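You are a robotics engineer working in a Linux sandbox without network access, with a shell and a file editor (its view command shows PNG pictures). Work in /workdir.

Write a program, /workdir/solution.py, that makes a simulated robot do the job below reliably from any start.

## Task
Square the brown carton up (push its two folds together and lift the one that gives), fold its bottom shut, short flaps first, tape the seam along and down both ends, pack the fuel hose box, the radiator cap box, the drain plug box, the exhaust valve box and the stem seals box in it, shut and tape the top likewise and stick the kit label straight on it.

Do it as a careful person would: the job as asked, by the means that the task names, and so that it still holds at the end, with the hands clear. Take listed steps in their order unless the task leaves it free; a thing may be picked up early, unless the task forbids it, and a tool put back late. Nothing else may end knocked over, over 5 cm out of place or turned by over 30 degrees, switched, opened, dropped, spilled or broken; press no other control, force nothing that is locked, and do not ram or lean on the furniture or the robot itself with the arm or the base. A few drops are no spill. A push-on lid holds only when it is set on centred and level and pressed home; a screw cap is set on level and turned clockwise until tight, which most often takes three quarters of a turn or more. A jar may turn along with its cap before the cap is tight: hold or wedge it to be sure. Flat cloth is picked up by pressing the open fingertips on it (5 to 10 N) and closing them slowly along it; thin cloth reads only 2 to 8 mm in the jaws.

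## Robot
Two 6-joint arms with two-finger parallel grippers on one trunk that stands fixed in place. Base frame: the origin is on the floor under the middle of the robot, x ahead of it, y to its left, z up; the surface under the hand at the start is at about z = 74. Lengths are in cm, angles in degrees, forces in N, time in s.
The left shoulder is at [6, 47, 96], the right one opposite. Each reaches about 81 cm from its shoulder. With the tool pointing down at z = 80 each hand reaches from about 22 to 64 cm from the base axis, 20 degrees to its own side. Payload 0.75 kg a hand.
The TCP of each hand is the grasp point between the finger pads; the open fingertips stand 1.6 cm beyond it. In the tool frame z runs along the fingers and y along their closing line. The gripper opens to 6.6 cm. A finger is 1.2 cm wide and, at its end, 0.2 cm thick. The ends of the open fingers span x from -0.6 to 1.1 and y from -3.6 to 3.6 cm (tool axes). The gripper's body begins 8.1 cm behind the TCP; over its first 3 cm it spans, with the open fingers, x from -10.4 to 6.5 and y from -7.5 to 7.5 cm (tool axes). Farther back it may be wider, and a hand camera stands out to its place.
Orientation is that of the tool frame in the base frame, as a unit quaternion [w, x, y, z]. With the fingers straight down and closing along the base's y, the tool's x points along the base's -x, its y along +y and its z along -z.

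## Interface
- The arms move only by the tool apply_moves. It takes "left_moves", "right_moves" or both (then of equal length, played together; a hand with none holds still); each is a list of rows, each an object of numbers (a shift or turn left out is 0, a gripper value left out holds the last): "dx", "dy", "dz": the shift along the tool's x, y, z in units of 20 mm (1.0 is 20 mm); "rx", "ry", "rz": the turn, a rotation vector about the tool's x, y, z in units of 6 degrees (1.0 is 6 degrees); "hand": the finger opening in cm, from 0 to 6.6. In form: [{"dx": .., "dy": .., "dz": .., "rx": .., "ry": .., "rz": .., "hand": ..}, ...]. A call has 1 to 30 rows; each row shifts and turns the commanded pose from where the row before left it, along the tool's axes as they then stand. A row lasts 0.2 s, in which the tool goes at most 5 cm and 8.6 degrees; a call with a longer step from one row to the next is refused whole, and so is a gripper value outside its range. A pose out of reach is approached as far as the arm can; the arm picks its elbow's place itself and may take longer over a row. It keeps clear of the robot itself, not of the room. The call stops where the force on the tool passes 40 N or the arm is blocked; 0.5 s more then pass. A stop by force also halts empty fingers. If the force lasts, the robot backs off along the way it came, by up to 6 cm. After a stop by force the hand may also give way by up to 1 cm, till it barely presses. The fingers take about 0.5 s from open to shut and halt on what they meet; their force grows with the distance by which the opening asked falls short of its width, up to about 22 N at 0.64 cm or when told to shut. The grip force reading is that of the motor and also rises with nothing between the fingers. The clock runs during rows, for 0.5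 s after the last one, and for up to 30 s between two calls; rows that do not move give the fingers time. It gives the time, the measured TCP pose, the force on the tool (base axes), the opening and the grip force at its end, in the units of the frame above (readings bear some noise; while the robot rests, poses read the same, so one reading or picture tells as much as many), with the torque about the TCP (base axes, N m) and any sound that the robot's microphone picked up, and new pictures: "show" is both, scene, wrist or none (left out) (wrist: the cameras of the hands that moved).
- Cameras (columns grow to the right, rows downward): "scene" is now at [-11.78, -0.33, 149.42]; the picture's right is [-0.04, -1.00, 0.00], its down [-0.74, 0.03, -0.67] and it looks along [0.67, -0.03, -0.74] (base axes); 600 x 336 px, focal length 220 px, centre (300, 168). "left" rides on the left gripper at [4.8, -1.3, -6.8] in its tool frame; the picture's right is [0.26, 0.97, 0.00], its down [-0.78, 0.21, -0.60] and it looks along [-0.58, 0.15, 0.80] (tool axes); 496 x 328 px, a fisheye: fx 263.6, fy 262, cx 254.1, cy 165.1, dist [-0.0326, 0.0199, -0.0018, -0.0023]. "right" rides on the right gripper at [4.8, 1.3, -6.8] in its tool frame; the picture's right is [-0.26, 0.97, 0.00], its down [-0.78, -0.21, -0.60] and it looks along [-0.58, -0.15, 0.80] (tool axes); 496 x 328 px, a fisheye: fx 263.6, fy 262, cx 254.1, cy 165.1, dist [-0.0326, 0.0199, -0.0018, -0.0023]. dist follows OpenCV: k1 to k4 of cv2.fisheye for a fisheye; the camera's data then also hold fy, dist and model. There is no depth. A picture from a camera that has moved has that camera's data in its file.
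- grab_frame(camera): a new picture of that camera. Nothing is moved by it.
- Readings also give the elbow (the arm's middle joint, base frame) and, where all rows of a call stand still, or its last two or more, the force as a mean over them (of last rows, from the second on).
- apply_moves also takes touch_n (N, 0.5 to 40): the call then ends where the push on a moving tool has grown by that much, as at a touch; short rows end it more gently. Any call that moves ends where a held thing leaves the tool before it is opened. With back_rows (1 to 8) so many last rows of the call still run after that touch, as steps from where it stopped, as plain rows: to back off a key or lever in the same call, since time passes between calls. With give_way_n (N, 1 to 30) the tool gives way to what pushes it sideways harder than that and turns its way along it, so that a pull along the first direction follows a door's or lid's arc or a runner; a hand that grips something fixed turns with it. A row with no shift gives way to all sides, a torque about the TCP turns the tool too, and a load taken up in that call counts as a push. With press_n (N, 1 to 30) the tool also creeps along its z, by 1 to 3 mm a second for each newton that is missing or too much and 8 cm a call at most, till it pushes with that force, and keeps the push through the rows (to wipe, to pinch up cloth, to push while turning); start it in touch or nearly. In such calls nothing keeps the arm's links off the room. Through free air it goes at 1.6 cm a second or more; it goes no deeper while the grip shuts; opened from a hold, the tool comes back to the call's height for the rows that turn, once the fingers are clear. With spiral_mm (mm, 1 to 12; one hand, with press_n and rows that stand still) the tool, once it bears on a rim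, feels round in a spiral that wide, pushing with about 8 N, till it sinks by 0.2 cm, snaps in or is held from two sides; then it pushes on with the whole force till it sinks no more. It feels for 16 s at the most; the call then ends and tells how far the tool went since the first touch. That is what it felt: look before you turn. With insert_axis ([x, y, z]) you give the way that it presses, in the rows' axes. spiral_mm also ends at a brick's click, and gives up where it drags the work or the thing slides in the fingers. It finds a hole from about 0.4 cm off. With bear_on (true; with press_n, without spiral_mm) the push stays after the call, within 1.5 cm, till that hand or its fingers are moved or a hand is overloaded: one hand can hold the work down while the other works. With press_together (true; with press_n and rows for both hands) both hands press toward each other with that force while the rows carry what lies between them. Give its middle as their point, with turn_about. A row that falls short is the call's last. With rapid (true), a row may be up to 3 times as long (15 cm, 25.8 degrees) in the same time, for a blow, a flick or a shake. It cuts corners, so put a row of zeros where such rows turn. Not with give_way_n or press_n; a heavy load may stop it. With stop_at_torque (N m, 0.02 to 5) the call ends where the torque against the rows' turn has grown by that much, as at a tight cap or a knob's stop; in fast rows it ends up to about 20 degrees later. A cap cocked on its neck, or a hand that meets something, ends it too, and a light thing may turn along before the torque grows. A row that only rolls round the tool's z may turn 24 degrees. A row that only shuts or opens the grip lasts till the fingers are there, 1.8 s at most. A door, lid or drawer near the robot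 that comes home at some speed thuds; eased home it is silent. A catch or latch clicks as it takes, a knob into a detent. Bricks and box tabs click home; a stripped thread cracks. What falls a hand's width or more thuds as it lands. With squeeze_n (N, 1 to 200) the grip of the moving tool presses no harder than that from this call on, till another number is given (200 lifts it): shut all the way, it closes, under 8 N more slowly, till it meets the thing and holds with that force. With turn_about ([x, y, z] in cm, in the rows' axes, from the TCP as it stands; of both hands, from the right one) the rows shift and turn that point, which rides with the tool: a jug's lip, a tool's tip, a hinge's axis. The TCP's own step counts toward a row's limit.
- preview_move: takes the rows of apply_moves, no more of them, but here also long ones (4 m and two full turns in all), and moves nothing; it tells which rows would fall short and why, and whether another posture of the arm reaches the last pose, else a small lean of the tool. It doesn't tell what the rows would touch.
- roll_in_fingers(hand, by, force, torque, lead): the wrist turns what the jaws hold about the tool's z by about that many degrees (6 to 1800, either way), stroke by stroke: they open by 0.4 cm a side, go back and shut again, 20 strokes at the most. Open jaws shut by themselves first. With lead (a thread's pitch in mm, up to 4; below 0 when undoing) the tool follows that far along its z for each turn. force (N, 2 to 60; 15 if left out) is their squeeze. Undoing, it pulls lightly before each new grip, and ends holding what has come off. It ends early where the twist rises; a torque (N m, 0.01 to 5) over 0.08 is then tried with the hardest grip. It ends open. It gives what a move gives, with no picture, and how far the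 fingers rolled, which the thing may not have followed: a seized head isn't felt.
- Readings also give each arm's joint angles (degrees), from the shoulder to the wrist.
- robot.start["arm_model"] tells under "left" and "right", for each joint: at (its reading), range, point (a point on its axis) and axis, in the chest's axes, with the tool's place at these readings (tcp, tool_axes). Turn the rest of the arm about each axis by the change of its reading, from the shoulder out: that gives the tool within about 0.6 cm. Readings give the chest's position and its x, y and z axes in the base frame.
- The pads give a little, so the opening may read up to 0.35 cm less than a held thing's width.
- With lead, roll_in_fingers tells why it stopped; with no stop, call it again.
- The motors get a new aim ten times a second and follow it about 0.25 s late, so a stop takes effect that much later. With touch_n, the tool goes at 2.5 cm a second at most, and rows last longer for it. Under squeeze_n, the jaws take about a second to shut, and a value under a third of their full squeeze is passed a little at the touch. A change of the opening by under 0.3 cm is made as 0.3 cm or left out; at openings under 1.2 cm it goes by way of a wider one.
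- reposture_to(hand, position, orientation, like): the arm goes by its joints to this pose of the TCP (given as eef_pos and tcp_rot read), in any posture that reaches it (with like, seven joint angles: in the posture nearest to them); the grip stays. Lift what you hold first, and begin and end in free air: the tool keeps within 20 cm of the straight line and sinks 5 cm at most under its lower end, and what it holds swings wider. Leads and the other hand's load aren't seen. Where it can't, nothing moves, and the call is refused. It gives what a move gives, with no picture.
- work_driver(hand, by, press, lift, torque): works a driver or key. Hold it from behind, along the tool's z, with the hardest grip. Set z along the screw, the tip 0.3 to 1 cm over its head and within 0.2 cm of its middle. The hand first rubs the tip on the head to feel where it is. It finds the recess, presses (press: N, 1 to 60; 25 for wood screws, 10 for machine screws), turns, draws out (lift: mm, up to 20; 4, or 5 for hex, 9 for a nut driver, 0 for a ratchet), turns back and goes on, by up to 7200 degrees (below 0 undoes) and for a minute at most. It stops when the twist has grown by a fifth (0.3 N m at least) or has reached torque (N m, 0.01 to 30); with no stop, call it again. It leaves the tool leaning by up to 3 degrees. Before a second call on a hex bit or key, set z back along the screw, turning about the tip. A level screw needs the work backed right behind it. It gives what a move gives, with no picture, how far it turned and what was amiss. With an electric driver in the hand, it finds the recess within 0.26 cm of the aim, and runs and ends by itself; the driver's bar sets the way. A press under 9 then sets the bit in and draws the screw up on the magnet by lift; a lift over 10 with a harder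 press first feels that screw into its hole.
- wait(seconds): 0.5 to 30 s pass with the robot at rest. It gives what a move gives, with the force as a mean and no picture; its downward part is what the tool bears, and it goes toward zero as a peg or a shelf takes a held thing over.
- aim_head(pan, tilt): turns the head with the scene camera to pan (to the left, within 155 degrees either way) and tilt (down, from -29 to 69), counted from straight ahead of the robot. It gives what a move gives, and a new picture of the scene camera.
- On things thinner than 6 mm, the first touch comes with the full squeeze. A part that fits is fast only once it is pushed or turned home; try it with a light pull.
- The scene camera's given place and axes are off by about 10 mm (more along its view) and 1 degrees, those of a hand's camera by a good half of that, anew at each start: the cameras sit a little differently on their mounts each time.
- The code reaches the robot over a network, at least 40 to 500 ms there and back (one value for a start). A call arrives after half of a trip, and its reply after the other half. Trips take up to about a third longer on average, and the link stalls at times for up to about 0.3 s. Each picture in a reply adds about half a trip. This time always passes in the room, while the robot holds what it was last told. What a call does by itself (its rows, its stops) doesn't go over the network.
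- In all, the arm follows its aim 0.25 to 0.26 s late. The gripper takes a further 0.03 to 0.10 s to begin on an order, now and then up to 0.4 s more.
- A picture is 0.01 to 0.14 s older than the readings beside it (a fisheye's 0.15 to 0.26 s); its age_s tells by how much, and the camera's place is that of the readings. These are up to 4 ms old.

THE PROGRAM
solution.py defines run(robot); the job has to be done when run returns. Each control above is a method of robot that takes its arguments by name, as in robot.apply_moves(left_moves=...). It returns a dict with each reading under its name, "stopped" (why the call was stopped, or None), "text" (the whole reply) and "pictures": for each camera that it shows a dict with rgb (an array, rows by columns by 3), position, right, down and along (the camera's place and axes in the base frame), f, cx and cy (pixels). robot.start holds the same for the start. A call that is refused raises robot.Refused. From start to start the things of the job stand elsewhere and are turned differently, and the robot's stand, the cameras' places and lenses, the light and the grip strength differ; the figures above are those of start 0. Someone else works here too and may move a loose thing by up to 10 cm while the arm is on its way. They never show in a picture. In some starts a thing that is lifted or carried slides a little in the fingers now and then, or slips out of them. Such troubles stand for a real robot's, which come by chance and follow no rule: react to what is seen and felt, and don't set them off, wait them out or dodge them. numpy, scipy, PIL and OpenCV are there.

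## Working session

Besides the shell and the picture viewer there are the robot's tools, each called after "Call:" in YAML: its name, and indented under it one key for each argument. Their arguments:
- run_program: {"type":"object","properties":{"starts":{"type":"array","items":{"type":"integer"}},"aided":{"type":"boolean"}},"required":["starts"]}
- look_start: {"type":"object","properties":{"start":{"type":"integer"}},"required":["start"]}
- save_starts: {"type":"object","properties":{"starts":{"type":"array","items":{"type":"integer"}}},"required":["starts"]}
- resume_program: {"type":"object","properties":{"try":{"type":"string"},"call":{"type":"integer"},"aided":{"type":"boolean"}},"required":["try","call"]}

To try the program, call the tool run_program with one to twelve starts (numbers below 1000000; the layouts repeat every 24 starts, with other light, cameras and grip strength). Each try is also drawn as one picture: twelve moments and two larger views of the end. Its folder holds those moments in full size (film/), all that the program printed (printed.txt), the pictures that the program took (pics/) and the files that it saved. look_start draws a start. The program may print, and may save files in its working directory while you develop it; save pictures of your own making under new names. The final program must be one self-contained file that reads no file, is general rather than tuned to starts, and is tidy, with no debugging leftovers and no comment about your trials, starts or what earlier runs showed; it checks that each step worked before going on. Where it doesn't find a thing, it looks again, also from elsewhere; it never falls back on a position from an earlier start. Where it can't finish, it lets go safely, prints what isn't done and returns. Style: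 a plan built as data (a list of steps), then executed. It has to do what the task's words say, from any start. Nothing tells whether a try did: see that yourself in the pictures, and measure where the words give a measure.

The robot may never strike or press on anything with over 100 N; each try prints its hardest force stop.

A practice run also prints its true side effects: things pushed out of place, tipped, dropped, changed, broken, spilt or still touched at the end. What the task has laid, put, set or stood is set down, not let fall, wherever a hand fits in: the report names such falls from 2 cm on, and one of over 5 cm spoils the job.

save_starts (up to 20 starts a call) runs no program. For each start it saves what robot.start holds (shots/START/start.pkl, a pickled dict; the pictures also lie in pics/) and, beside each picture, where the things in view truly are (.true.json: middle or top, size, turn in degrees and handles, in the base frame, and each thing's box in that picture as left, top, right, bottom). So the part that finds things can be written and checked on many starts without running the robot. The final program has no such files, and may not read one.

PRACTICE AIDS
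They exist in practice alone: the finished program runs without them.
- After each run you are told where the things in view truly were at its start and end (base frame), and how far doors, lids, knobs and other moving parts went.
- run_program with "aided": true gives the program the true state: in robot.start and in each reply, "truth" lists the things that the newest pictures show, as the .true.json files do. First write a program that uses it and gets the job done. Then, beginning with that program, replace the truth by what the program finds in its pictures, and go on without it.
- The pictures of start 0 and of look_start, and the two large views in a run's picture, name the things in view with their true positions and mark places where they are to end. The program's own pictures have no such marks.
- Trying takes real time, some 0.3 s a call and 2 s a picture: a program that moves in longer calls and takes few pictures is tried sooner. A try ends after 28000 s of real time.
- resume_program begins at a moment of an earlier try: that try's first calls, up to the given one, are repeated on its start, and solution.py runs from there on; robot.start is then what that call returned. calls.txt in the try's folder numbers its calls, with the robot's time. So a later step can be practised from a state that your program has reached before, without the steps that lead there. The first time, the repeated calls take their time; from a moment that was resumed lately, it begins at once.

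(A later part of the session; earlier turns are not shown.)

```bash
cd /workdir && ls && wc -l src/*.py && cat src/x.py && cat b.sh && ls runs | tail -20
```

```text
at.py
b.sh
design.py
dry.py
e.py
ed.py
film.sh
ik1.py
last.sh
lay.py
lay2.py
lg.sh
mont.py
old
pic.sh
pics
rec.py
runs
shots
show.sh
sid.py
sid2.py
solution.py
src
src_108
src_112
start0
sum.sh
t.py
t1.py
t2.py
t3.py
tb.py
tc.py
tc2.sh
tcal.py
tf.py
tg.py
tg2.py
tg3.py
tg4.py
tg5.py
tg6.py
tg7.py
tg8.py
th.py
tk.py
tl.py
tl2.py
tm.py
tn.py
tools.py
tt.py
tv.py
v
zoom.py
    78 src/carton.py
   346 src/core.py
   180 src/dbg.py
     8 src/e1.py
    28 src/e2.py
    81 src/explore_base.py
   183 src/eyes.py
    52 src/eyes_true.py
    55 src/gun.py
   896 src/steps.py
   195 src/vision.py
     2 src/x.py
  2104 total
UNTIL = '3 push'; TRACE = {'fold_short_flaps': 1}; TRIES = 1
def withdraw(job): raise KeyError
#!/bin/bash
cd /workdir; cat src/core.py src/carton.py src/vision.py src/eyes.py ${EYES:-src/eyes_true.py} src/steps.py src/dbg.py src/x.py > solution.py; python3 -c "import ast;ast.parse(open('/workdir/solution.py').read())"
109_start7
110_start2
111_start0
111_start21
111_start7
112_start0
112_start1
112_start3
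112_start4
112_start5
112_start6
113_start1
114_start1
115_start10
115_start11
115_start12
115_start13
115_start8
115_start9
116_start8
```

```bash
cd /workdir && sed -n 1,520p src/steps.py
```

```text
# ---------------------------------------------------------------- the steps

BOXES = {'fuel hose box': (10, 4.5, 4), 'radiator cap box': (6.2, 5.5, 4), 'drain plug box': (9, 4.8, 2.6),
         'exhaust valve box': (10.5, 2.8, 2.8), 'stem seals box': (6, 4.5, 2.2)}
PACKING = {'drain plug box': (7.3, 0, 12), 'exhaust valve box': (-3.4, 0, -3), 'fuel hose box': (1.5, 0, 0),
           'radiator cap box': (7.5, 2.6, 6), 'stem seals box': (1.0, 4, 0)}
SIDE = {'left': 1, 'right': -1}
OPEN = 6.6
PARKED = {hand: Pose([22, 64 * s, 102], rot(Z, 30 * s) @ DOWN) for hand, s in SIDE.items()}
READY = {hand: Pose([32, 32 * s, 102], DOWN) for hand, s in SIDE.items()}
GAZES = [(0, 57), (20, 62), (-20, 52)]
LOOKOUTS = [(75, 40, 65, -30, 85, -5), (25, 25, 80, 30, 75, -90), (35, -5, 130, 25, 25, -100),
            (40, 0, 140, 125, 30, 10), (20, 30, 90, 65, 80, 45), (60, 10, 95, 0, 25, 130)]


def both(value):
    return dict.fromkeys(HANDS, value)


def leaning(toward, tilt, camera=-1):
    """The tool pointing down and `toward` a level direction, its camera under it (-1) or over it (1)."""
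    return frame(toward * sin(tilt) - Z * cos(tilt), x=camera * (toward * cos(tilt) + Z * sin(tilt)))


class Job:
    """The robot and what it knows about the things on the table."""

    def __init__(self, robot):
        self.rig = Rig(robot)
        self.eyes = Eyes(self.rig)
        self.carton, self.boxes, self.gun, self.label = None, dict.fromkeys(BOXES), None, None
        self.site = self.bench = self.hold = self.taken_at = None
        self.outcomes, self.bare = [], set(TAPE_RUNS)

    def search(self, what, look):
        """What look() finds with the head, which turns elsewhere if need be."""
        for pan, tilt in GAZES:
            if (pan, tilt) != GAZES[0]:
                self.rig.robot.aim_head(pan=pan, tilt=tilt)
            found = look()
            if (pan, tilt) != GAZES[0]:
                self.rig.robot.aim_head(pan=GAZES[0][0], tilt=GAZES[0][1])
            if found:
                return found
        raise Trouble(f'{what} is not to be seen')

    def see_boxes(self):
        self.boxes = self.search('a box', lambda: self.eyes.boxes(list(self.boxes)))

    def see_gun(self):
        self.gun = self.search('the tape gun', self.eyes.gun)

    def see_label(self):
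        self.label = self.search('the label', self.eyes.label)

    def see_carton(self):
        """Looks for the carton in the foreseen outcomes of its last handling, and as it was before."""
        guesses, self.outcomes = self.outcomes + [self.carton], []
        self.carton = self.search('the carton', lambda: self.eyes.carton(guesses))
        return self.carton

    def approach(self, poses, **options):
        """Brings the hands to poses(carton), anew whenever the carton is then seen elsewhere."""
        for _ in range(3):
            before = self.carton.pose
            self.rig.move(poses(self.carton), **options)
            shift, turn = self.see_carton().pose.gap(before)
            if shift < 1.5 and turn < 6:
                break
        return self.carton


def survey(job):
    rig, eyes = job.rig, job.eyes
    rig.robot.aim_head(pan=0, tilt=57)
    for hand in HANDS:
        rig.anchor(hand, READY[hand])
    rig.move(PARKED, speed=22, grip=both(OPEN))
    shots = [('scene', None, eyes.view())]
    for hand in HANDS:
        rig.move({hand: READY[hand]}, speed=22)
        for q in LOOKOUTS:
            rig.move({hand: swing(hand, rig.aim[hand], pose_for(hand, q))}, speed=22, spin=40, rest=2)
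            shots.append((hand, rig.joints(hand), eyes.view(hand)))
        rig.move({hand: swing(hand, rig.aim[hand], READY[hand]) + [PARKED[hand]]}, speed=22, spin=40)
    job.carton = eyes.calibrate(shots)
    rig.rebase()
    job.see_boxes()
    job.see_gun()
    job.see_label()
    job.site = Pose([46, max(job.gun.p[1] + 30, job.label.p[1] + 39, -2), TABLE])
    job.bench = Pose([35.5, max(job.gun.p[1] + 19, job.label.p[1] + 22, -8), TABLE], rot(Z, 139))


def level(pose):
    return Pose(pose.p * (1, 1, 0), rot(Z, heading(pose.R[:, 0])))


def footing(carton):
    """The level frame on the table under the carton, its y toward the left wall."""
    return Pose([*carton.pose.p[:2], TABLE], rot(Z, heading(carton.pose.R[:, 0]) - 90))


def outside(points, pose, size):
    """How far the nearest of the points lies outside a block (negative inside)."""
    beyond = np.abs(pose.inv() @ points) - np.asarray(size) / 2
    return (np.linalg.norm(np.maximum(beyond, 0), axis=-1) + np.minimum(beyond.max(-1), 0)).min()


def rim(name):
    """Points around a box, just over its foot."""
    length, width, height = BOXES[name]
    return np.array([(x * length / 2, y * width / 2, 1 - height / 2) for x in np.linspace(-1, 1, 5) for y in (-1, 0, 1)])


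FINGERS = np.array([(x * (0.85 + 0.36 * up), y * (3.6 + 0.45 * up), TIP - up)
                    for up in (0, 1.5, 3, 4.5) for x in (-1, 0, 1) for y in (-1, 1)])


def box_grip(job, name):
    """The handiest way to take a box with the left hand, in the box's axes, and how awkward it is."""
    box, (length, width, height) = job.boxes[name], BOXES[name]
    best = np.inf, None
    for flip, shift, tilt, lean, skew in product((0, 180), (0, -length / 5, length / 5), (0, 15, -15, 30, -30, 45, -45),
                                                 (0, 4 * height, -4 * height), (0, 10, -10, 20, -20)):
        cost = abs(shift) / 2 + abs(tilt) / 10 + abs(lean) / 2 + abs(skew) / (OPEN - width)
        if cost < best[0]:
            grip = tip_at([shift, 0, max(-0.4, height / 2 - 2.2)], rot(Z, flip + skew) @ rot(X, lean) @ rot(Y, tilt) @ DOWN)
            q = joints_for('left', box @ grip)
            if joint_room(q) > 5:
                room = min([outside(box @ grip @ FINGERS, job.boxes[other], BOXES[other]) for other in job.boxes if other != name] + [1.2])
                best = min(best, (cost + 8 * (1.2 - room) + abs(q[5]) / 400, grip), key=lambda option: option[0])
    return best


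def take_box(job, name):
    """Lifts a box off the table; returns the grip on it."""
    rig = job.rig
    for _ in range(8):
        cost, grip = box_grip(job, name)
        if cost > 3 and stretch(job.boxes[name]) > 58:
            draw_near(job, name)
        elif hover(job, name, job.boxes[name] @ grip):
            at = job.boxes[name] @ grip
            rig.move({'left': at.back(3.5)}, speed=8)
            rig.move({'left': at}, speed=5)
            rig.grip({'left': 0}, squeeze_n=10)
            job.taken_at = at
            rig.move({'left': at + 6 * Z}, speed=10)
            if abs(rig.opening('left') - BOXES[name][1]) < 0.5:
                straight = frame(grip.R[:, 2] * vec(1, 0, 1), y=Y * np.sign(grip.R[1, 1]))
                return Pose(straight @ grip.R.T @ grip.p, straight)
            set_box_down(job, at + 0.5 * Z)
            look_for_boxes(job)
    raise Trouble(f'the {name} could not be picked up')


def set_box_down(job, at):
    rig = job.rig
    rig.move({'left': swing('left', rig.aim['left'], at + 8 * Z) + [at + 3 * Z]})
    rig.lower('left', at, 1)
    job.taken_at = None
    rig.grip({'left': OPEN})


def hover(job, name, pose):
    """Looks at a box with the left hand's camera, from behind a pose; tells whether it is where it was taken to be."""
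    rig, planned = job.rig, job.boxes[name]
    rig.move({'left': swing('left', rig.aim['left'], pose @ Pose([3, 0, -6]) + 3 * Z)}, grip={'left': OPEN})
    seen = job.eyes.box(name, planned)
    if seen:
        job.boxes[name] = seen
    else:
        look_for_boxes(job)
    return seen and np.less(seen.gap(planned), (2, 15)).all()


def draw_near(job, name):
    """Drags a box that stands too far off to be gripped toward the left arm, under the fingertips."""
    rig, box = job.rig, job.boxes[name]
    others = [(job.boxes[other], BOXES[other]) for other in job.boxes if other != name] + [(footing(job.carton), (28, 41, 8))]

    def ease(way):
        swept = np.vstack([box @ rim(name) + share * way for share in np.linspace(0.1, 1, 10)])
        return min([outside(swept, *other) for other in others] + [2]) - np.linalg.norm(way) / 10
    ways = [length * rot(Z, turn) @ X for length in range(3, 34, 2) for turn in range(60, 220, 10)]
    way = max((way for way in ways if stretch(box + way) < 56), key=ease)
    finger = tip_at(BOXES[name][2] / 2 * Z - BOXES[name][1] / 6 * unit(way), leaning(unit((box.p - SHOULDER['left']) * (1, 1, 0)), 25))
    if hover(job, name, within_reach('left', finger + box.p)):
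        at = within_reach('left', finger + job.boxes[name].p)
        rig.move({'left': at + 2 * Z}, grip={'left': 1.5})
        depth = rig.press(lambda depth: {'left': at + -depth * Z}, 0.3, 1.5, 0.6)
        rig.move({'left': at + (way - depth * Z)}, speed=6)
        look_for_boxes(job)


def stretch(pose):
    return np.hypot(*(pose.p - SHOULDER['left'])[:2])


def free_spot(job, name, grip, border):
    """The nearest place left of the border where a box can stand apart from the others."""
    spots = [Pose([x, y, TABLE + BOXES[name][2] / 2], rot(Z, yaw))
             for x in range(28, 62, 2) for y in range(34, 72, 2) for yaw in (0, 90, 180, 270)]
    spots.sort(key=lambda spot: -spot.p[1] + 0.3 * spot.p[0] + spot.gap(job.boxes[name])[1] / 30)
    for apart in (4.5, 3.5, 2.5):
        for spot in spots:
            edge = spot @ rim(name)
            if (edge[:, 1].min() > border and job.eyes.on_table(edge).min() > 1.5 + BOXES[name][2] and stretch(spot) < 56
                    and all(outside(edge, job.boxes[other], BOXES[other]) > apart for other in job.boxes if other != name)
                    and joint_room(joints_for('left', spot @ grip)) > 15):
                return spot
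    raise Trouble(f'there is no room on the table for the {name}')


def make_room(job):
    rig = job.rig
    border = max(job.site.p[1] + 27, 33)
    for _ in range(12):
        cost = {name: box_grip(job, name)[0] for name in job.boxes}
        astray = [name for name, box in job.boxes.items()
                  if (box @ rim(name))[:, 1].min() < border - 1.5 or stretch(box) > 58 or cost[name] > 3]
        if not astray:
            return rig.move(READY, speed=22)
        name = min(astray, key=cost.get)
        grip = take_box(job, name)
        set_box_down(job, free_spot(job, name, grip, border) @ grip)
        look_for_boxes(job)
    raise Trouble('the boxes are still in the way')


def slide_flat(job):
    rig = job.rig
    for slack in (1.5, 1.5, 2, 3, None):
        here = footing(job.see_carton())
        require(slack, 'the flat carton does not slide')
        if job.carton.stands or (np.abs(here.p - job.site.p) < (slack, 4, 1)).all() and here.gap(job.site)[1] < 6 * slack:
            return
        here = footing(job.approach(lambda carton: on_flat(footing(carton), 11), grip=both(OPEN)))
        depth = rig.press(lambda depth: on_flat(here, -depth), 0.5, 2.5, 0.7)
        job.outcomes = [job.carton.carried(job.site @ here.inv()), lying(job.site, 8)]
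        rig.move(on_flat(job.site, -depth), speed=6, spin=15)
        rig.move(on_flat(job.site, 12))


def lying(ground, square):
    """The carton on its front wall, opened this far from lying flat around `ground`."""
    return Carton(ground @ Pose([0, WIDTH / 2 * (1 - cos(square)), WIDTH / 2 * sin(square) + CARD], frame(X, x=Y)), square)


def break_open(job):
    """Pushes the flat carton's two folds together and lifts the right one."""
    rig = job.rig
    for tilt in (36, 42, 30, 38):
        if job.see_carton().square > 17:
            return
        ground = footing(job.approach(lambda carton: at_folds(footing(carton) + 9 * Z, tilt, 0, -2),
                                      grip={'left': OPEN, 'right': 3.5}, squeeze_n=200))
        hands = partial(at_folds, ground, tilt)
        job.outcomes, push = [lying(ground, 60), lying(ground, 29)], -2.0
        rig.move(hands(0, push), speed=8)
        for _ in range(4):
            strain = (rig.lag('left') - rig.lag('right')) @ ground.R[:, 1]
            if strain < 1.7:
                push += 2.6 - 1.1 * strain
                rig.move(hands(0, push), speed=4)
        rig.move(through([hands(angle, push - ease) for angle, ease in [(5, 0), (10, 0), (18, 0.5), (30, 1.3), (45, 1.8), (60, 2)]]), speed=4)
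        opened = job.see_carton().square > 30
        job.outcomes = [lying(ground, 29), lying(ground, 2)]
        if opened:
            rig.move(through([hands(angle, push - 2.3) for angle in (75, 88, 98)]), speed=5)
        back = (85, 70, 55, 40, 25, 20) if opened else (40, 20, 5)
        rig.move(through([hands(angle, push - 3.5) for angle in back] + [hands(back[-1], -3)]), speed=10)
        rig.move({hand: [rig.aim[hand] + vec(0, s, 9), READY[hand]] for hand, s in SIDE.items()})
    raise Trouble('the flat carton does not open')


def flap_grips(top, angle, skew=0.0):
    """The hands' poses that hold both upper short flaps at this angle, the walls `skew` off square."""
    grips = {}
    for hand, s in SIDE.items():
        lean = 0 if hand == 'left' else (heading(top.R[:, 0]) % 360 - 90) / 3
        wall = top @ Pose(on_flap(hand, 'short', 0, 0, 0), rot(Z, skew) @ rot(Y, -s * angle))
        grips[hand] = wall @ Pose([0, 0, 7.2], rot(X, -lean) @ frame(-Z, x=Y))
    return grips


def through(stages):
    return {hand: [stage[hand] for stage in stages] for hand in stages[0]}


def stand_up(job):
    """Lifts the lying carton by its upper bottom flap and sets it down on its top flaps."""
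    rig = job.rig
    if job.carton.stands:
        return
    carton = job.approach(lambda carton: {'left': swing('left', rig.aim['left'], on_back_flap(back_hinge(carton), 0, 38) + vec(-2.4, 0, 8))},
                          grip={'left': OPEN})
    hinge, ground = back_hinge(carton), footing(carton)
    rig.move({'left': [on_back_flap(hinge, 0, 38) + vec(x, 0, 1.2) for x in (-2.4, 1.2)]}, speed=8)
    rig.move({'left': on_back_flap(hinge, 0, 0).turned(ground.R[:, 1], 20, ground @ ((FLAP + DECK) * X))}, speed=8)
    rig.grip({'left': 0}, squeeze_n=200)
    require(holds_card(rig, 'left'), 'the bottom flap was missed')
    job.outcomes = [Carton(Pose([36, 1, 87.6], frame(-Z, x=Y)), 47)]
    rig.move({'left': [on_back_flap(Pose([x, -1, TABLE + z]), rise, rise)
                       for x, z, rise in [(39, 22.5, 30), (40, 24, 60), (42, 21.5, 82), (42, 18.8, 90)]]}, speed=8, spin=25)
    rig.grip({'left': OPEN})
    rig.move({'left': [rig.aim['left'] + vec(0, 6, 5.5), READY['left'] + 6 * Z]})
    require(job.see_carton().stands, 'the carton does not stand')


def true_up(job):
    rig, over = job.rig, 43
    for _ in range(4):
        top = take_short_flaps(job)
        job.outcomes = [Carton(job.carton.pose)]
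        rig.move(through([flap_grips(top, -8, skew) for skew in (0, over / 2, over, over / 2, 0)]), spin=20)
        let_go(rig)
        skew = job.see_carton().square - 90
        if abs(skew) < 4:
            return
        over = 43 - skew if skew < 0 else -25
    raise Trouble('the carton does not stay square')


OUTWARD = {('left', 'short'): X, ('right', 'short'): -X, ('left', 'long'): -Y, ('right', 'long'): Y}


def deck(carton):
    """The level frame between the upper long hinges of the standing carton, its x toward the left hand's end."""
    return Pose(carton.pose.p + HINGE_HEIGHT['front'] * Z, rot(Z, 120 + wrap(heading(carton.pose.R[:, 0]) - 120, 180)))


def on_flap(hand, kind, angle, radius, off=0.5):
    """The point, in the deck's axes, this far from a flap's hinge and off its outer face."""
    out = OUTWARD[hand, kind]
    hinge = out * (LENGTH + CARD) / 2 - CARD * Z if kind == 'short' else out * (WIDTH + CARD) / 2
    return hinge + radius * (Z * cos(angle) - out * sin(angle)) + off * (out * cos(angle) + Z * sin(angle))


def folding_short(hand, angle, off=0.3):
    """The open jaws astride a short wall, the inner finger on its flap."""
    tilt, radius = (np.interp(angle, (-30, 20, 60, 120), stages) for stages in ((38, 35, 30, 12), (7, 6, 5, 4.6)))
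    R = rot(Z, 90 + 90 * SIDE[hand]) @ rot(X, -15) @ rot(Y, -tilt) @ frame(-Z, x=Y)
    return tip_at(on_flap(hand, 'short', angle, radius, off) + SIDE[hand] * Y - R[:, 1] * OPEN / 2, R)


def fold_short_flaps(job, creasing):
    """Folds both in; the `creasing` hands pinch theirs against the wall, so that it stays down."""
    rig = job.rig
    first = min(job.carton.upper('short'))
    if first > 45 or max(job.carton.upper('long')) > 35:
        return
    rig.move({hand: deck(job.carton) @ folding_short(hand, first, 4) + 6 * Z for hand in HANDS}, grip=both(OPEN))
    top = deck(job.approach(lambda carton: {hand: deck(carton) @ folding_short(hand, first, 4) for hand in HANDS}))
    job.outcomes = [job.carton.folded({wall: 100 if wall in creasing else 57 for wall in HANDS})]
    rig.move({hand: [top @ folding_short(hand, angle) for angle in np.linspace(first, 105, 8)] for hand in HANDS}, speed=8)
    rig.move({hand: [top @ folding_short(hand, 125), top @ tip_at([SIDE[hand] * (LENGTH / 2 - 0.7), SIDE[hand], -4.2], folding_short(hand, 125).R)]
              for hand in creasing}, speed=6)
    rig.grip(dict.fromkeys(creasing, 1.3), squeeze_n=200)
    rig.grip(dict.fromkeys(creasing, OPEN))
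    rig.move({hand: [top @ folding_short(hand, angle, 2) for angle in (90, 60, 30)] + [top @ folding_short(hand, 0, 5)] for hand in HANDS})
    require(min(job.see_carton().upper('short')) > 35, 'the short flaps do not stay folded')


def take_short_flaps(job):
    """Grips both upper short flaps; returns the deck."""
    rig = job.rig

    def grips(carton, back=0):
        poses = flap_grips(deck(carton), min(-8, np.mean(carton.upper('short'))), carton.pose.R[2, 2] * (90 - carton.square))
        return {hand: pose.back(back) for hand, pose in poses.items()}
    rig.move({hand: pose + 8 * SIDE[hand] * Y for hand, pose in grips(job.carton, 6).items()}, grip=both(OPEN))
    rig.move(grips(job.approach(lambda carton: grips(carton, 6))), speed=10)
    rig.grip(both(0), squeeze_n=200)
    require(all(holds_card(rig, hand) for hand in HANDS), 'the short flaps were missed')
    return deck(job.carton)


def let_go(rig):
    rig.grip(both(OPEN))
    rig.move({hand: rig.aim[hand].back(6) for hand in HANDS})


def at_long_walls(top, depth):
    return {hand: top @ tip_at(OUTWARD[hand, 'long'] * (WIDTH / 2 + CARD - depth) - 2.5 * Z, folding_long(hand, 50).R) for hand in HANDS}


def turn_for_taping(job):
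    """Brings the carton to the bench: by its short flaps, or between the hands once these are folded."""
    rig = job.rig
    there = job.bench + (deck(job.see_carton()).p[2] - TABLE) * Z
    folded = max(job.carton.upper('short') + job.carton.upper('long')) > 30
    if np.less(there.gap(deck(job.carton)), (3, 9) if folded else (1.5, 4)).all():
        return
    if folded:
        rig.move({hand: swing(hand, rig.aim[hand], pose + 12 * Z) for hand, pose in at_long_walls(deck(job.carton), -5).items()}, grip=both(OPEN))
        here = deck(job.approach(lambda carton: at_long_walls(deck(carton), -3)))
        hands = partial(at_long_walls, depth=rig.press(partial(at_long_walls, here), 0.5, 2, 0.6))
    else:
        here, hands = take_short_flaps(job), partial(flap_grips, angle=-12)
    job.outcomes = [job.carton.carried(there @ here.inv())]
    rig.move(through([hands(here.toward(there, share)) for share in np.linspace(0, 1, 7)]), speed=8, spin=25)
    let_go(rig)
    if folded:
        rig.move({hand: [rig.aim[hand] + 10 * Z, READY[hand]] for hand in HANDS})
    require(np.less(there.gap(deck(job.see_carton())), (4, 12)).all(), 'the carton did not follow the hands')


def folding_long(hand, angle, off=0.5):
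    tilt, roll, radius = (np.interp(angle, (-30, 10, 50), stages) for stages in ((46, 42, 42), (32, 24, 18), (7, 6.6, 6)))
    return tip_at(on_flap(hand, 'long', angle, radius, off), rot(Y, 18 if hand == 'left' else -roll) @ leaning(-OUTWARD[hand, 'long'], tilt))


def astride_seam(y, z):
    return tip_at([6.5, y, z], leaning(-X, 42))


def holding_short(inside, z):
    """The left hand's lower finger lying flat on its short flap, this far in from the wall."""
    R = rot(Y, 60) @ frame(-Z, x=-Y)
    return tip_at(vec(LENGTH / 2 - inside, -4.3, z) + R[:, 1] * OPEN / 2, R)


ROLLER = 1.4
ROLLER_AT_WALL = LENGTH / 2 + 0.2 + ROLLER
TAPE_RUNS = {'far end': (-17.4, -13), 'seam': (-11.5, 11.5), 'near end': (13.2, 17.6)}


def gun_grip(pitch):
    """The hand on the tape gun's handle; the gun's axes: origin in the roller, y to the handle, z along the roller."""
    return Pose([3.3, 18.3, 0], frame([0, -cos(pitch), -sin(pitch)], x=[0, -sin(pitch), cos(pitch)]))


def rolling(top, point, lean):
    """The gun along the seam, leaning ahead, its roller at this point in the deck's axes."""
    return top @ Pose(point, frame(Y, y=[sin(lean), 0, cos(lean)]))


def take_gun(job):
    rig = job.rig
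    for _ in range(4):
        rig.move({'right': swing('right', rig.aim['right'], (job.gun @ gun_grip(55)).back(10) + 8 * Z)
                  + [(job.gun @ gun_grip(55)).back(7)]}, grip={'right': OPEN})
        seen = job.eyes.near_gun(job.gun)
        if seen and seen.gap(job.gun)[0] < 4:
            job.gun, grip = seen, seen @ gun_grip(55)
            rig.move({'right': [grip.back(5), grip]}, speed=6)
            rig.grip({'right': 0}, squeeze_n=200)
            rig.load['right'] = 1
            rig.move({'right': grip + 20 * Z}, speed=5)
            if holds_gun(rig):
                job.hold = gun_grip(46)
                return rig.move({'right': swing('right', rig.aim['right'], rolling(deck(job.carton), (-18, 0, 4), -10) @ job.hold)}, spin=25)
            rig.load['right'] = 0
        rig.move({'right': swing('right', rig.aim['right'] + 5 * Z, PARKED['right'])}, grip={'right': OPEN})
        job.see_gun()
    raise Trouble('the tape gun could not be picked up')


def sight_gun(job):
    """Sees how the gun now sits in the hand, and where the carton is."""
    require(holds_gun(job.rig), 'the tape gun slipped out of the hand')
    job.hold = job.eyes.held_gun(job.hold)
    job.carton = job.eyes.slid_carton(job.carton)
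    shift, turn = job.hold.gap(gun_grip(46))
    require(shift < 2.4 and turn < 22, 'the tape gun has slid in the hand')


def carry_gun(job, *stages):
    """Moves the gun over the seam, through stages (x, z, lean) in the deck's axes."""
    job.rig.move({'right': [rolling(deck(job.carton), (x, 0, z), lean) @ job.hold for x, z, lean in stages]}, speed=7, spin=25)


def brace(job, shift):
    """Leans the left hand's hold on the carton along the seam, against the roller's push."""
    job.rig.move({'left': job.rig.aim['left'] + shift * deck(job.carton).R[:, 0]}, speed=4)


def hold_beside_seam(job, y=-6, tilt=45):
    """Moves the left hand off the seam, to hold the carton by one flap; held upright, its pads grip the card."""
    rig, top = job.rig, deck(job.carton)
    beside = tip_at([0, y, 0], leaning(Y, tilt))
    turn = rig.aim['left'].gap(top @ beside)[1]
    if turn > 15:
        around = [top @ astride_seam(-9, 4), top @ (beside + vec(3, -5, 4))] if turn > 45 else []
        rig.move({'left': [rig.aim['left'] + 6 * Z, *around, top @ beside + 3 * Z]}, speed=10, grip={'left': 3})
        rig.press(lambda depth: {'left': top @ beside + -depth * Z}, 1, 3.5, 2.6)


def stroke(job, way, inward, lean, strain):
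    """Rolls the gun along a way in the deck's axes; every 2 cm of tape that stick are heard to rip off the roll."""
    rig, way = job.rig, np.array(way, float)
    rig.move({'right': rolling(deck(job.carton), way[0] - 2 * inward, lean) @ job.hold}, speed=5, spin=25)
    sight_gun(job)
    first, drift = deck(job.carton), np.zeros(3)

    def gun(point, depth):
        top = deck(job.carton)
        return {'right': rolling(top, point - drift + inward * (depth + inward @ (top.inv() @ first.p)), lean) @ job.hold}

    def miss(point):
        off = deck(job.carton).inv() @ sight_roller(job, point, inward) - point
        return np.clip(off - inward * (off @ inward), -1.5, 1.5)
    for _ in range(3):
        rig.move(gun(way[0], -1.2), speed=5, spin=25)
        depth = rig.press(partial(gun, way[0]), 1, 4, strain)
        off = miss(way[0])
        drift += off
        if abs(off @ Y) < 0.8:
            break
    for leg, (start, end) in enumerate(zip(way, way[1:])):
        if leg:
            hold_beside_seam(job, -6)
        for harder in (0, 0.3, 0.6):
            if harder:
                rig.move(gun(start, depth + harder), speed=3)
            if harder or leg:
```

```bash
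cd /workdir && sed -n 520,900p src/steps.py
```

```text
            if harder or leg:
                drift += 0.6 * miss(start)
            rig.move(gun(start, depth + harder), speed=3)
            rig.move(gun(end, depth + harder), speed=1.6)
            rips = rig.heard.count('rip')
            if rips >= round(np.linalg.norm(end - start) / 2):
                break
        require(rips, 'the tape does not stick')
    rig.move(gun(way[-1], -1.5), speed=5)


def sight_roller(job, point, inward):
    """Where the roller is that presses on the face through a point; that it touches tells its distance from the head."""
    job.carton = job.eyes.slid_carton(job.carton)
    top = deck(job.carton)
    roller = (job.rig.pose('right') @ job.eyes.held_gun(job.hold).inv()).p
    sight, normal = roller - job.eyes.head, top.R @ inward
    return roller + sight * ((top @ point - roller) @ normal) / (sight @ normal)


def tape_far_end(job):
    if 'far end' in job.bare:
        sight_gun(job)
        carry_gun(job, (-17, 2, -15), (-16, -3, -25))
        brace(job, -1)
        stroke(job, [(-ROLLER_AT_WALL, 0, z) for z in (-4.9, -0.9)], X, -33, 1.5)
        carry_gun(job, (-14, 3, -20))
        brace(job, 1)


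def tape_along_seam(job):
    if 'seam' in job.bare:
        stroke(job, [(x, 0, ROLLER) for x in (-11, -3, 3, 11)], -Z, 8, 1.4)


def tape_near_end(job):
    if 'near end' in job.bare:
        hold_beside_seam(job)
        carry_gun(job, (14.5, 4, 15), (15, 3, 55))
        hold_beside_seam(job, -3.5, 20)
        sight_gun(job)
        brace(job, 1.5)
        stroke(job, [(ROLLER_AT_WALL, 0, z) for z in (-0.5, -4.7)], -X, 55, 1)
        brace(job, -1.5)
        carry_gun(job, (18, -3, 35), (24, 1, 20), (22, 10, 0))


def beside_carton(job):
    """The right hand holding the gun upright, clear of the carton."""
    return rolling(deck(job.carton), (-5, 0, 8), 0) @ gun_grip(46) + -14 * Y


def tear_tape_off(job):
    rig, clear = job.rig, beside_carton(job)
    above = rig.aim['right'] + max(0, clear.p[2] - 3 - rig.aim['right'].p[2]) * Z
    rig.move({'right': [above, above + 7 * deck(job.carton).R[:, 1], clear]})
    job.hold = job.eyes.held_gun(job.hold)
    rig.move({'left': [rig.aim['left'] + 6 * Z, READY['left']]})


def lay_gun_down(job):
    rig = job.rig
    grip = job.gun @ Pose(job.hold.p, gun_grip(55).R)
    rig.move({'right': swing('right', rig.aim['right'], grip + 20 * Z) + [grip + 8 * Z]}, speed=12, spin=25)
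    rig.lower('right', grip, 0.5)
    rig.load['right'] = 0
    rig.grip({'right': OPEN})
    rig.move({'right': [grip.back(8)] + swing('right', grip.back(10) + 8 * Z, PARKED['right'])})
    job.see_gun()
    rig.move({'right': READY['right']}, speed=22)


def is_taped(job):
    """Whether tape runs along the whole upper seam and down both ends; notes where it doesn't."""
    rig, top = job.rig, deck(job.see_carton())
    job.bare = set(TAPE_RUNS)
    if min(job.carton.upper('long')) > 70:
        rig.move({'right': swing('right', rig.aim['right'], top @ Pose([-21, 9, 6], rot(Z, -30) @ DOWN))}, rest=2)
        job.bare = {'far end'} if job.eyes.taped('right', top, *TAPE_RUNS['far end']) < 0.8 else set()
        rig.move({'right': swing('right', rig.aim['right'], READY['right'])})
        job.bare |= {name for name in ('seam', 'near end') if job.eyes.taped('scene', top, *TAPE_RUNS[name]) < 0.8}
    return not job.bare


def check_tape(job):
    require(is_taped(job), f'tape is lacking on the {" and the ".join(sorted(job.bare))}')


REST_HEIGHTS = (13.62, 8.85, 5.2)
ROLL_GRIPS = (tip_at([12.2, -5.4, -14.4], leaning(Y, 65)), tip_at([12.2, -10, -6], leaning(Y, 72)))


def quarters(carton):
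    """By how many quarter turns the carton is off standing bottom up."""
    return round(1 + carton.pose.R[2, 2])


def roll_over(job, quarter):
    """Rolls the carton a quarter turn to the right by a short top flap; a finger first pushes the long one aside."""
    rig, grip = job.rig, ROLL_GRIPS[quarter]
    if quarters(job.carton) > quarter:
        return
    rig.move({'left': swing('left', rig.aim['left'], deck(job.carton) @ (grip + vec(0, -14, 14)))}, grip={'left': 4})
    here = deck(job.approach(lambda carton: {'left': deck(carton) @ (grip + vec(0, -10, 3))}))
    if quarter == 0:
        steady = here @ tip_at([5, 6.5, 0], leaning(-Y, 30))
        rig.move({'right': [steady + 9 * Z, steady + 3 * Z]}, grip={'right': OPEN})
        rig.press(lambda depth: {'right': steady + -depth * Z}, 1, 3, 1.8)
    rig.move({'left': [here @ (grip + -5 * Y), here @ grip]}, speed=5)
    rig.grip({'left': 0}, squeeze_n=200)
    rig.move({'right': [rig.aim['right'] + 8 * Z, READY['right']]})
    require(holds_card(rig, 'left'), 'the top flap was missed')
    way = []
    for angle in range(0, 91, 10):
        pose = here.toward(job.bench + 5 * Y, angle / 90) @ Pose(R=rot(X, -angle))
        pose.p[2] = TABLE + REST_HEIGHTS[quarter] * cos(angle) + REST_HEIGHTS[quarter + 1] * sin(angle)
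        way.append(pose @ Pose(DECK * Z) @ grip)
    job.outcomes = [job.carton.carried(way[-1] @ (here @ grip).inv())]
    job.outcomes[0].flaps |= {('back', 'top'): 18} | {(wall, 'bottom'): 90 for wall in WALLS}
    rig.move({'left': [pose + Z for pose in way] + way[-1:]}, speed=8, spin=25)
    rig.grip({'left': 4})
    rig.move({'left': [way[-1].back(8), way[-1].back(8) + 14 * Y]})
    job.bare = set(TAPE_RUNS)
    require(quarters(job.see_carton()) > quarter, 'the carton did not roll over')


def spreading(hand, kind, angle, off):
    """The open jaws astride a flap, the inner finger this far off its inner face."""
    out = OUTWARD[hand, kind]
    R = rot(X, -15) @ frame(-Z, x=Y) if kind == 'short' else frame(-Z - 0.25 * out, x=X)
    return tip_at(on_flap(hand, kind, angle, 6.3, -off) + OPEN / 2 * R[:, 1] * np.sign(R[:, 1] @ out), R)


def spread_flaps(job, kind):
    rig = job.rig
    for last in (-70, -85, None):
        first = max(job.carton.upper(kind))
        if first < -17:
            return
        require(last, f'the {kind} flaps do not stay spread')
        top = deck(job.approach(lambda carton: {hand: deck(carton) @ spreading(hand, kind, first, 2.5) + 7 * Z for hand in HANDS}, grip=both(OPEN)))
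        job.outcomes = [job.carton.folded(dict.fromkeys(PAIRS[kind], -29))]
        rig.move({hand: [top @ spreading(hand, kind, first, 2.5)] + [top @ spreading(hand, kind, angle, 0) for angle in np.linspace(first, last, 4)]
                  for hand in HANDS}, speed=8)
        rig.move({hand: [top @ spreading(hand, kind, -30, 2), top @ spreading(hand, kind, -10, 2) + 7 * Z, READY[hand]] for hand in HANDS})
        job.see_carton()


def pack(job, name):
    rig = job.rig
    if name not in job.boxes:
        return
    x, floor, lean = PACKING[name]
    _, width, height = BOXES[name]
    grip = take_box(job, name)
    rig.move({'left': rig.aim['left'] + 14 * Z})
    top = deck(job.see_carton())
    place = top @ Pose([x, 1, floor + height / 2 - 9.5], rot(Z, 90 * np.sign(grip.R[0, 0])))
    at = (place.turned(top.R[:, 1], -lean) + width / 2 * sin(abs(lean)) * Z) @ grip
    over = at + (top.p[2] + 15 - at.p[2]) * Z
    rig.move({'left': swing('left', rig.aim['left'], over)})
    rig.move({'left': at + 3 * Z}, speed=10)
    rig.lower('left', at, 1)
    require(abs(rig.opening('left') - width) < 0.6, f'the {name} slipped out of the hand')
    job.taken_at = None
    rig.grip({'left': min(OPEN, width + 1)})
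    rig.move({'left': [at.back(4), over]}, speed=10)
    rig.grip({'left': OPEN})
    require(job.eyes.box(name, place, True), f'the {name} is not seen in the carton')
    del job.boxes[name]
    rig.move({'left': swing('left', over, READY['left'])})


LABEL_SPOT = Pose([0, 4.4, 0], rot(Z, 90))
WRIST_FLIP = vec(0, 0, 0, 180, 0, 180)


def label_grip(pitch):
    """The hand on the label's free end; the label's axes: origin in its middle, y away from that end."""
    return tip_at([0, -4.1, 0], rot(X, -pitch) @ rot(Z, 15) @ frame(Y, x=-X))


def take_label(job):
    rig = job.rig
    rig.move({'right': PARKED['right']}, speed=22, grip={'right': OPEN})
    job.see_label()
    above = within_reach('right', job.label @ (label_grip(20) + vec(0, -4, 12)))
    rig.anchor('right', above, wrap(joints_for('right', above) + WRIST_FLIP))
    rig.move({'right': job.label @ (label_grip(36) + vec(0, -4, 3))}, speed=6)
    label = job.eyes.near_label(job.label)
    require(label, 'the label is not seen on its feeder')
    rig.grip({'right': 3.5})
    rig.move({'right': [label @ (label_grip(36) + vec(0, back, 0.3)) for back in (-4, -0.3)]}, speed=4)
    rig.grip({'right': 0}, squeeze_n=200)
    rig.move({'right': label @ (label_grip(15) + vec(0, 2, 14))}, speed=5)


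def lay_label(job):
    rig = job.rig
    aim = spot = deck(job.see_carton()) @ LABEL_SPOT
    way = [rig.aim['right'].toward(spot @ (label_grip(25) + 11 * Z), share) for share in np.linspace(0, 1, 7)]
    rig.move({'right': way})
    for _ in range(3):
        rig.move({'right': aim @ (label_grip(25) + 3.5 * Z)}, speed=4)
        seen = job.eyes.laid_label(spot @ Pose(1.8 * Z, rot(X, -17)))
        require(seen, 'the label is not in the hand')
        if np.less(level(seen).gap(level(spot)), (1.2, 3)).all():
            break
        aim = level(spot) @ level(seen).inv() @ aim
        rig.move({'right': aim @ (label_grip(25) + 7 * Z)}, speed=6)
    rig.move({'right': aim @ (label_grip(25) + 3.5 * Z)}, speed=4)
    finger = tip_at(spot @ (3 * Y), deck(job.carton).R @ leaning(Y, 40))
    rig.move({'left': [finger + vec(0, 8, 10), finger + 4 * Z]}, grip={'left': 2.5})
    rig.press(lambda depth: {'left': finger + -depth * Z}, 1, 3, 1.2)
    rig.grip({'right': 1.5})
    rig.move({'right': rig.aim['right'] + -4 * spot.R[:, 1]}, speed=3)
    rig.move({'left': [finger + 6 * Z, READY['left']]})
    rig.move({'right': way[::-1]})
    rig.anchor('right', READY['right'])


def see_laid_label(job):
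    """The label on the carton, and where it should be."""
    spot = deck(job.see_carton()) @ LABEL_SPOT
    return job.search('the label', lambda: job.eyes.laid_label(spot)), spot


def press_label(job):
    rig = job.rig
    label, _ = see_laid_label(job)
    for y in (0, -3.8, 3.8):
        at = tip_at(label @ (y * Y), deck(job.carton).R @ frame(-Z, x=X))
        rig.move({'right': at + 3 * Z}, grip={'right': 3.5})
        rig.press(lambda depth: {'right': at + -depth * Z}, 1, 3, 1.2)
        rig.move({'right': at + 3 * Z})
    rig.move({'right': [rig.aim['right'] + 5 * Z, READY['right']]})
    require(Pose.gap(*see_laid_label(job))[1] < 6, 'the label is askew')


def look_for_boxes(job):
    rig = job.rig
    above = rig.aim['left'] + max(0, 90 - rig.aim['left'].p[2]) * Z
    rig.move({'left': [above] + swing('left', above, PARKED['left'])}, speed=22, grip={'left': OPEN})
    job.see_boxes()


def on_flat(ground, height):
    return {hand: ground @ tip_at([0, 14 * s, height + 1.35 - 0.15 * s], leaning(-s * Y, 18)) for hand, s in SIDE.items()}


def at_folds(ground, tilt, angle, push):
    """The left hand stopping one fold of the flat carton, the right one pushing the other, raised to this angle."""
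    lean, height = (np.interp(angle, (20, 55, 88), stages) for stages in ((10, 25, 49), (0.15, 0.8, 1.8)))
    fold = vec(0, push - 3.5 - WIDTH * cos(angle), WIDTH * sin(angle) + np.interp(angle, (0, 50, 80), (0.45, 0, -1.2)))
    return {'left': ground @ tip_at([0, 21.6, height], leaning(-Y, lean)),
            'right': ground @ tip_at(fold, leaning(Y, np.interp(angle, (60, 95), (tilt, 48))))}


def on_back_flap(hinge, rise, pitch):
    return hinge @ Pose(6.8 * vec(-cos(rise), 0, sin(rise)), frame(rot(Y, pitch) @ rot(Z, -35) @ X, x=Y))


def back_hinge(carton):
    return Pose(carton.pose @ carton.flap('back', 'bottom')[0], footing(carton).R) @ Pose([0, 4.5, -0.2])


def holds_card(rig, hand):
    return 0.1 < rig.opening(hand) < 0.8


def push_long_flaps(job, hands, x):
    rig = job.rig
    first = min(job.carton.upper('long'))
    top = deck(job.carton) @ Pose(x * X)
    start = {hand: folding_long(hand, first, 4.5) for hand in hands}
    corner = {hand: top @ (start[hand] + (19 * SIDE[hand] - x) * X) for hand in hands}
    rig.move({hand: [corner[hand], top @ start[hand]] for hand in hands}, grip=dict.fromkeys(hands, 3))
    job.outcomes = [job.carton.folded({job.carton.long_wall(hand): 90 for hand in hands})]
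    rig.move({hand: [top @ folding_long(hand, angle) for angle in np.linspace(first, 90, 8)] for hand in hands}, speed=8)
    rig.press(lambda depth: {hand: top @ folding_long(hand, 90, -depth) for hand in hands}, 1, 3, 2)
    job.see_carton()


def fold_long_top_flaps(job):
    """The boxes leave no room to crease the left short flap, so it is held till the first long flap covers it."""
    rig, top = job.rig, deck(job.carton)
    if max(job.carton.upper('long')) > 35:
        return push_long_flaps(job, HANDS, 2)
    rig.move({'left': [top @ holding_short(*at) for at in [(-1, 8), (4, 6), (4.5, 0.5), (4.5, -2.2)]]}, speed=8)
    job.carton = job.carton.folded({'left': 92})
    push_long_flaps(job, ['right'], 3)
    rig.move({'left': [top @ holding_short(*at) for at in [(4.5, 2), (-6, 4)]]})
    push_long_flaps(job, ['left'], 2)


def hold_seam(job):
    rig, top = job.rig, deck(job.carton)
    rig.move({'left': [top @ folding_long('left', angle, 2) for angle in (90, 65, 40)] + [top @ astride_seam(-2.5, 8)]}, grip={'left': OPEN})
    rig.move({'left': [top @ astride_seam(*at) for at in [(-1.8, 4.5), (-0.4, 2.5), (0, 0.5)]]}, speed=6)
    rig.press(lambda depth: {'left': top @ astride_seam(0, -depth)}, 1, 3, 2.4)
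    rig.move({'right': [rig.aim['right'] + vec(0, -12, 10), READY['right']]})
    require(min(job.see_carton().upper('long')) > 70, 'the long flaps are not held shut')


def holds_gun(rig):
    return 1.6 < rig.opening('right') < 3.2


def back_off(rig, hand):
    rig.grip({hand: min(OPEN, rig.opening(hand) + 2)})
    back = rig.aim[hand].back(5)
    rig.escape(hand, back + np.clip(102 - back.p[2], 0, 10) * Z)


def withdraw(job):
    """After a trouble: puts down what the hands hold, takes them clear and looks at the carton anew."""
    rig = job.rig
    rig.rebase()
    if rig.load['right'] and holds_gun(rig):
        away = unit((rig.aim['right'].p - job.carton.pose.p) * (1, 1, 0))
        rig.escape('right', rig.aim['right'] + (1.5 * away + 2 * Z))
        rig.escape('right', rig.aim['right'] + vec(-3, -3, 10))
        back_off(rig, 'left')
        rig.unwind('left', READY['left'])
        rig.unwind('right', beside_carton(job))
        lay_gun_down(job)
    if job.taken_at and 1.5 < rig.opening('left') < 6:
        rig.move({'left': rig.aim['left'] + max(0, 98 - rig.aim['left'].p[2]) * Z}, speed=8)
        set_box_down(job, job.taken_at)
    rig.load['right'], job.taken_at = 0, None
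    for hand in HANDS:
        back_off(rig, hand)
    for hand in HANDS:
        rig.unwind(hand, READY[hand])
    if job.carton:
        if max(job.carton.upper('long')) > 70:
            job.outcomes.append(job.carton.folded(dict(zip(PAIRS['long'], np.minimum(job.carton.upper('long'), 53)))))
        job.see_carton()


Part = namedtuple('Part', 'name steps done', defaults=[None])
TAPING = [(hold_seam,), (take_gun,), (tape_far_end,), (tape_along_seam,), (tape_near_end,), (tear_tape_off,), (lay_gun_down,), (check_tape,)]
PLAN = [Part('look over the table', [(survey,)]),
        Part('make room for the carton', [(make_room,)]),
        Part('square the carton up', [(slide_flat,), (break_open,), (stand_up,), (true_up,)]),
        Part('shut and tape its bottom', [(turn_for_taping,), (fold_short_flaps, HANDS), (push_long_flaps, HANDS, 0), *TAPING], is_taped),
        Part('turn it over', [(roll_over, 0), (roll_over, 1), (spread_flaps, 'long'), (spread_flaps, 'short')]),
        *[Part(f'pack the {name}', [(pack, name)]) for name in PACKING],
        Part('shut and tape its top', [(turn_for_taping,), (fold_short_flaps, ['right']), (fold_long_top_flaps,), *TAPING], is_taped),
        Part('lay the label on it', [(take_label,), (lay_label,)]),
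        Part('press the label on', [(press_label,)])]
ATTEMPTS = 5


def carry_out(job, part):
    """Runs the steps of one part of the plan, from the first again after a trouble; tells whether it got done."""
    for attempt in range(ATTEMPTS + 1):
        try:
            if attempt:
                withdraw(job)
                if part.done and part.done(job):
                    return True
            if attempt < ATTEMPTS:
                for action, *args in part.steps:
                    action(job, *args)
                return True
        except (Trouble, job.rig.robot.Refused) as trouble:
            print(f'Trouble trying to {part.name}: {trouble}.')
    return False


def run(robot):
    job = Job(robot)
    for number, part in enumerate(PLAN):
        if not carry_out(job, part):
            return print(f'Not done: {"; ".join(part.name for part in PLAN[number:])}.')
    print('The job is done.')
```

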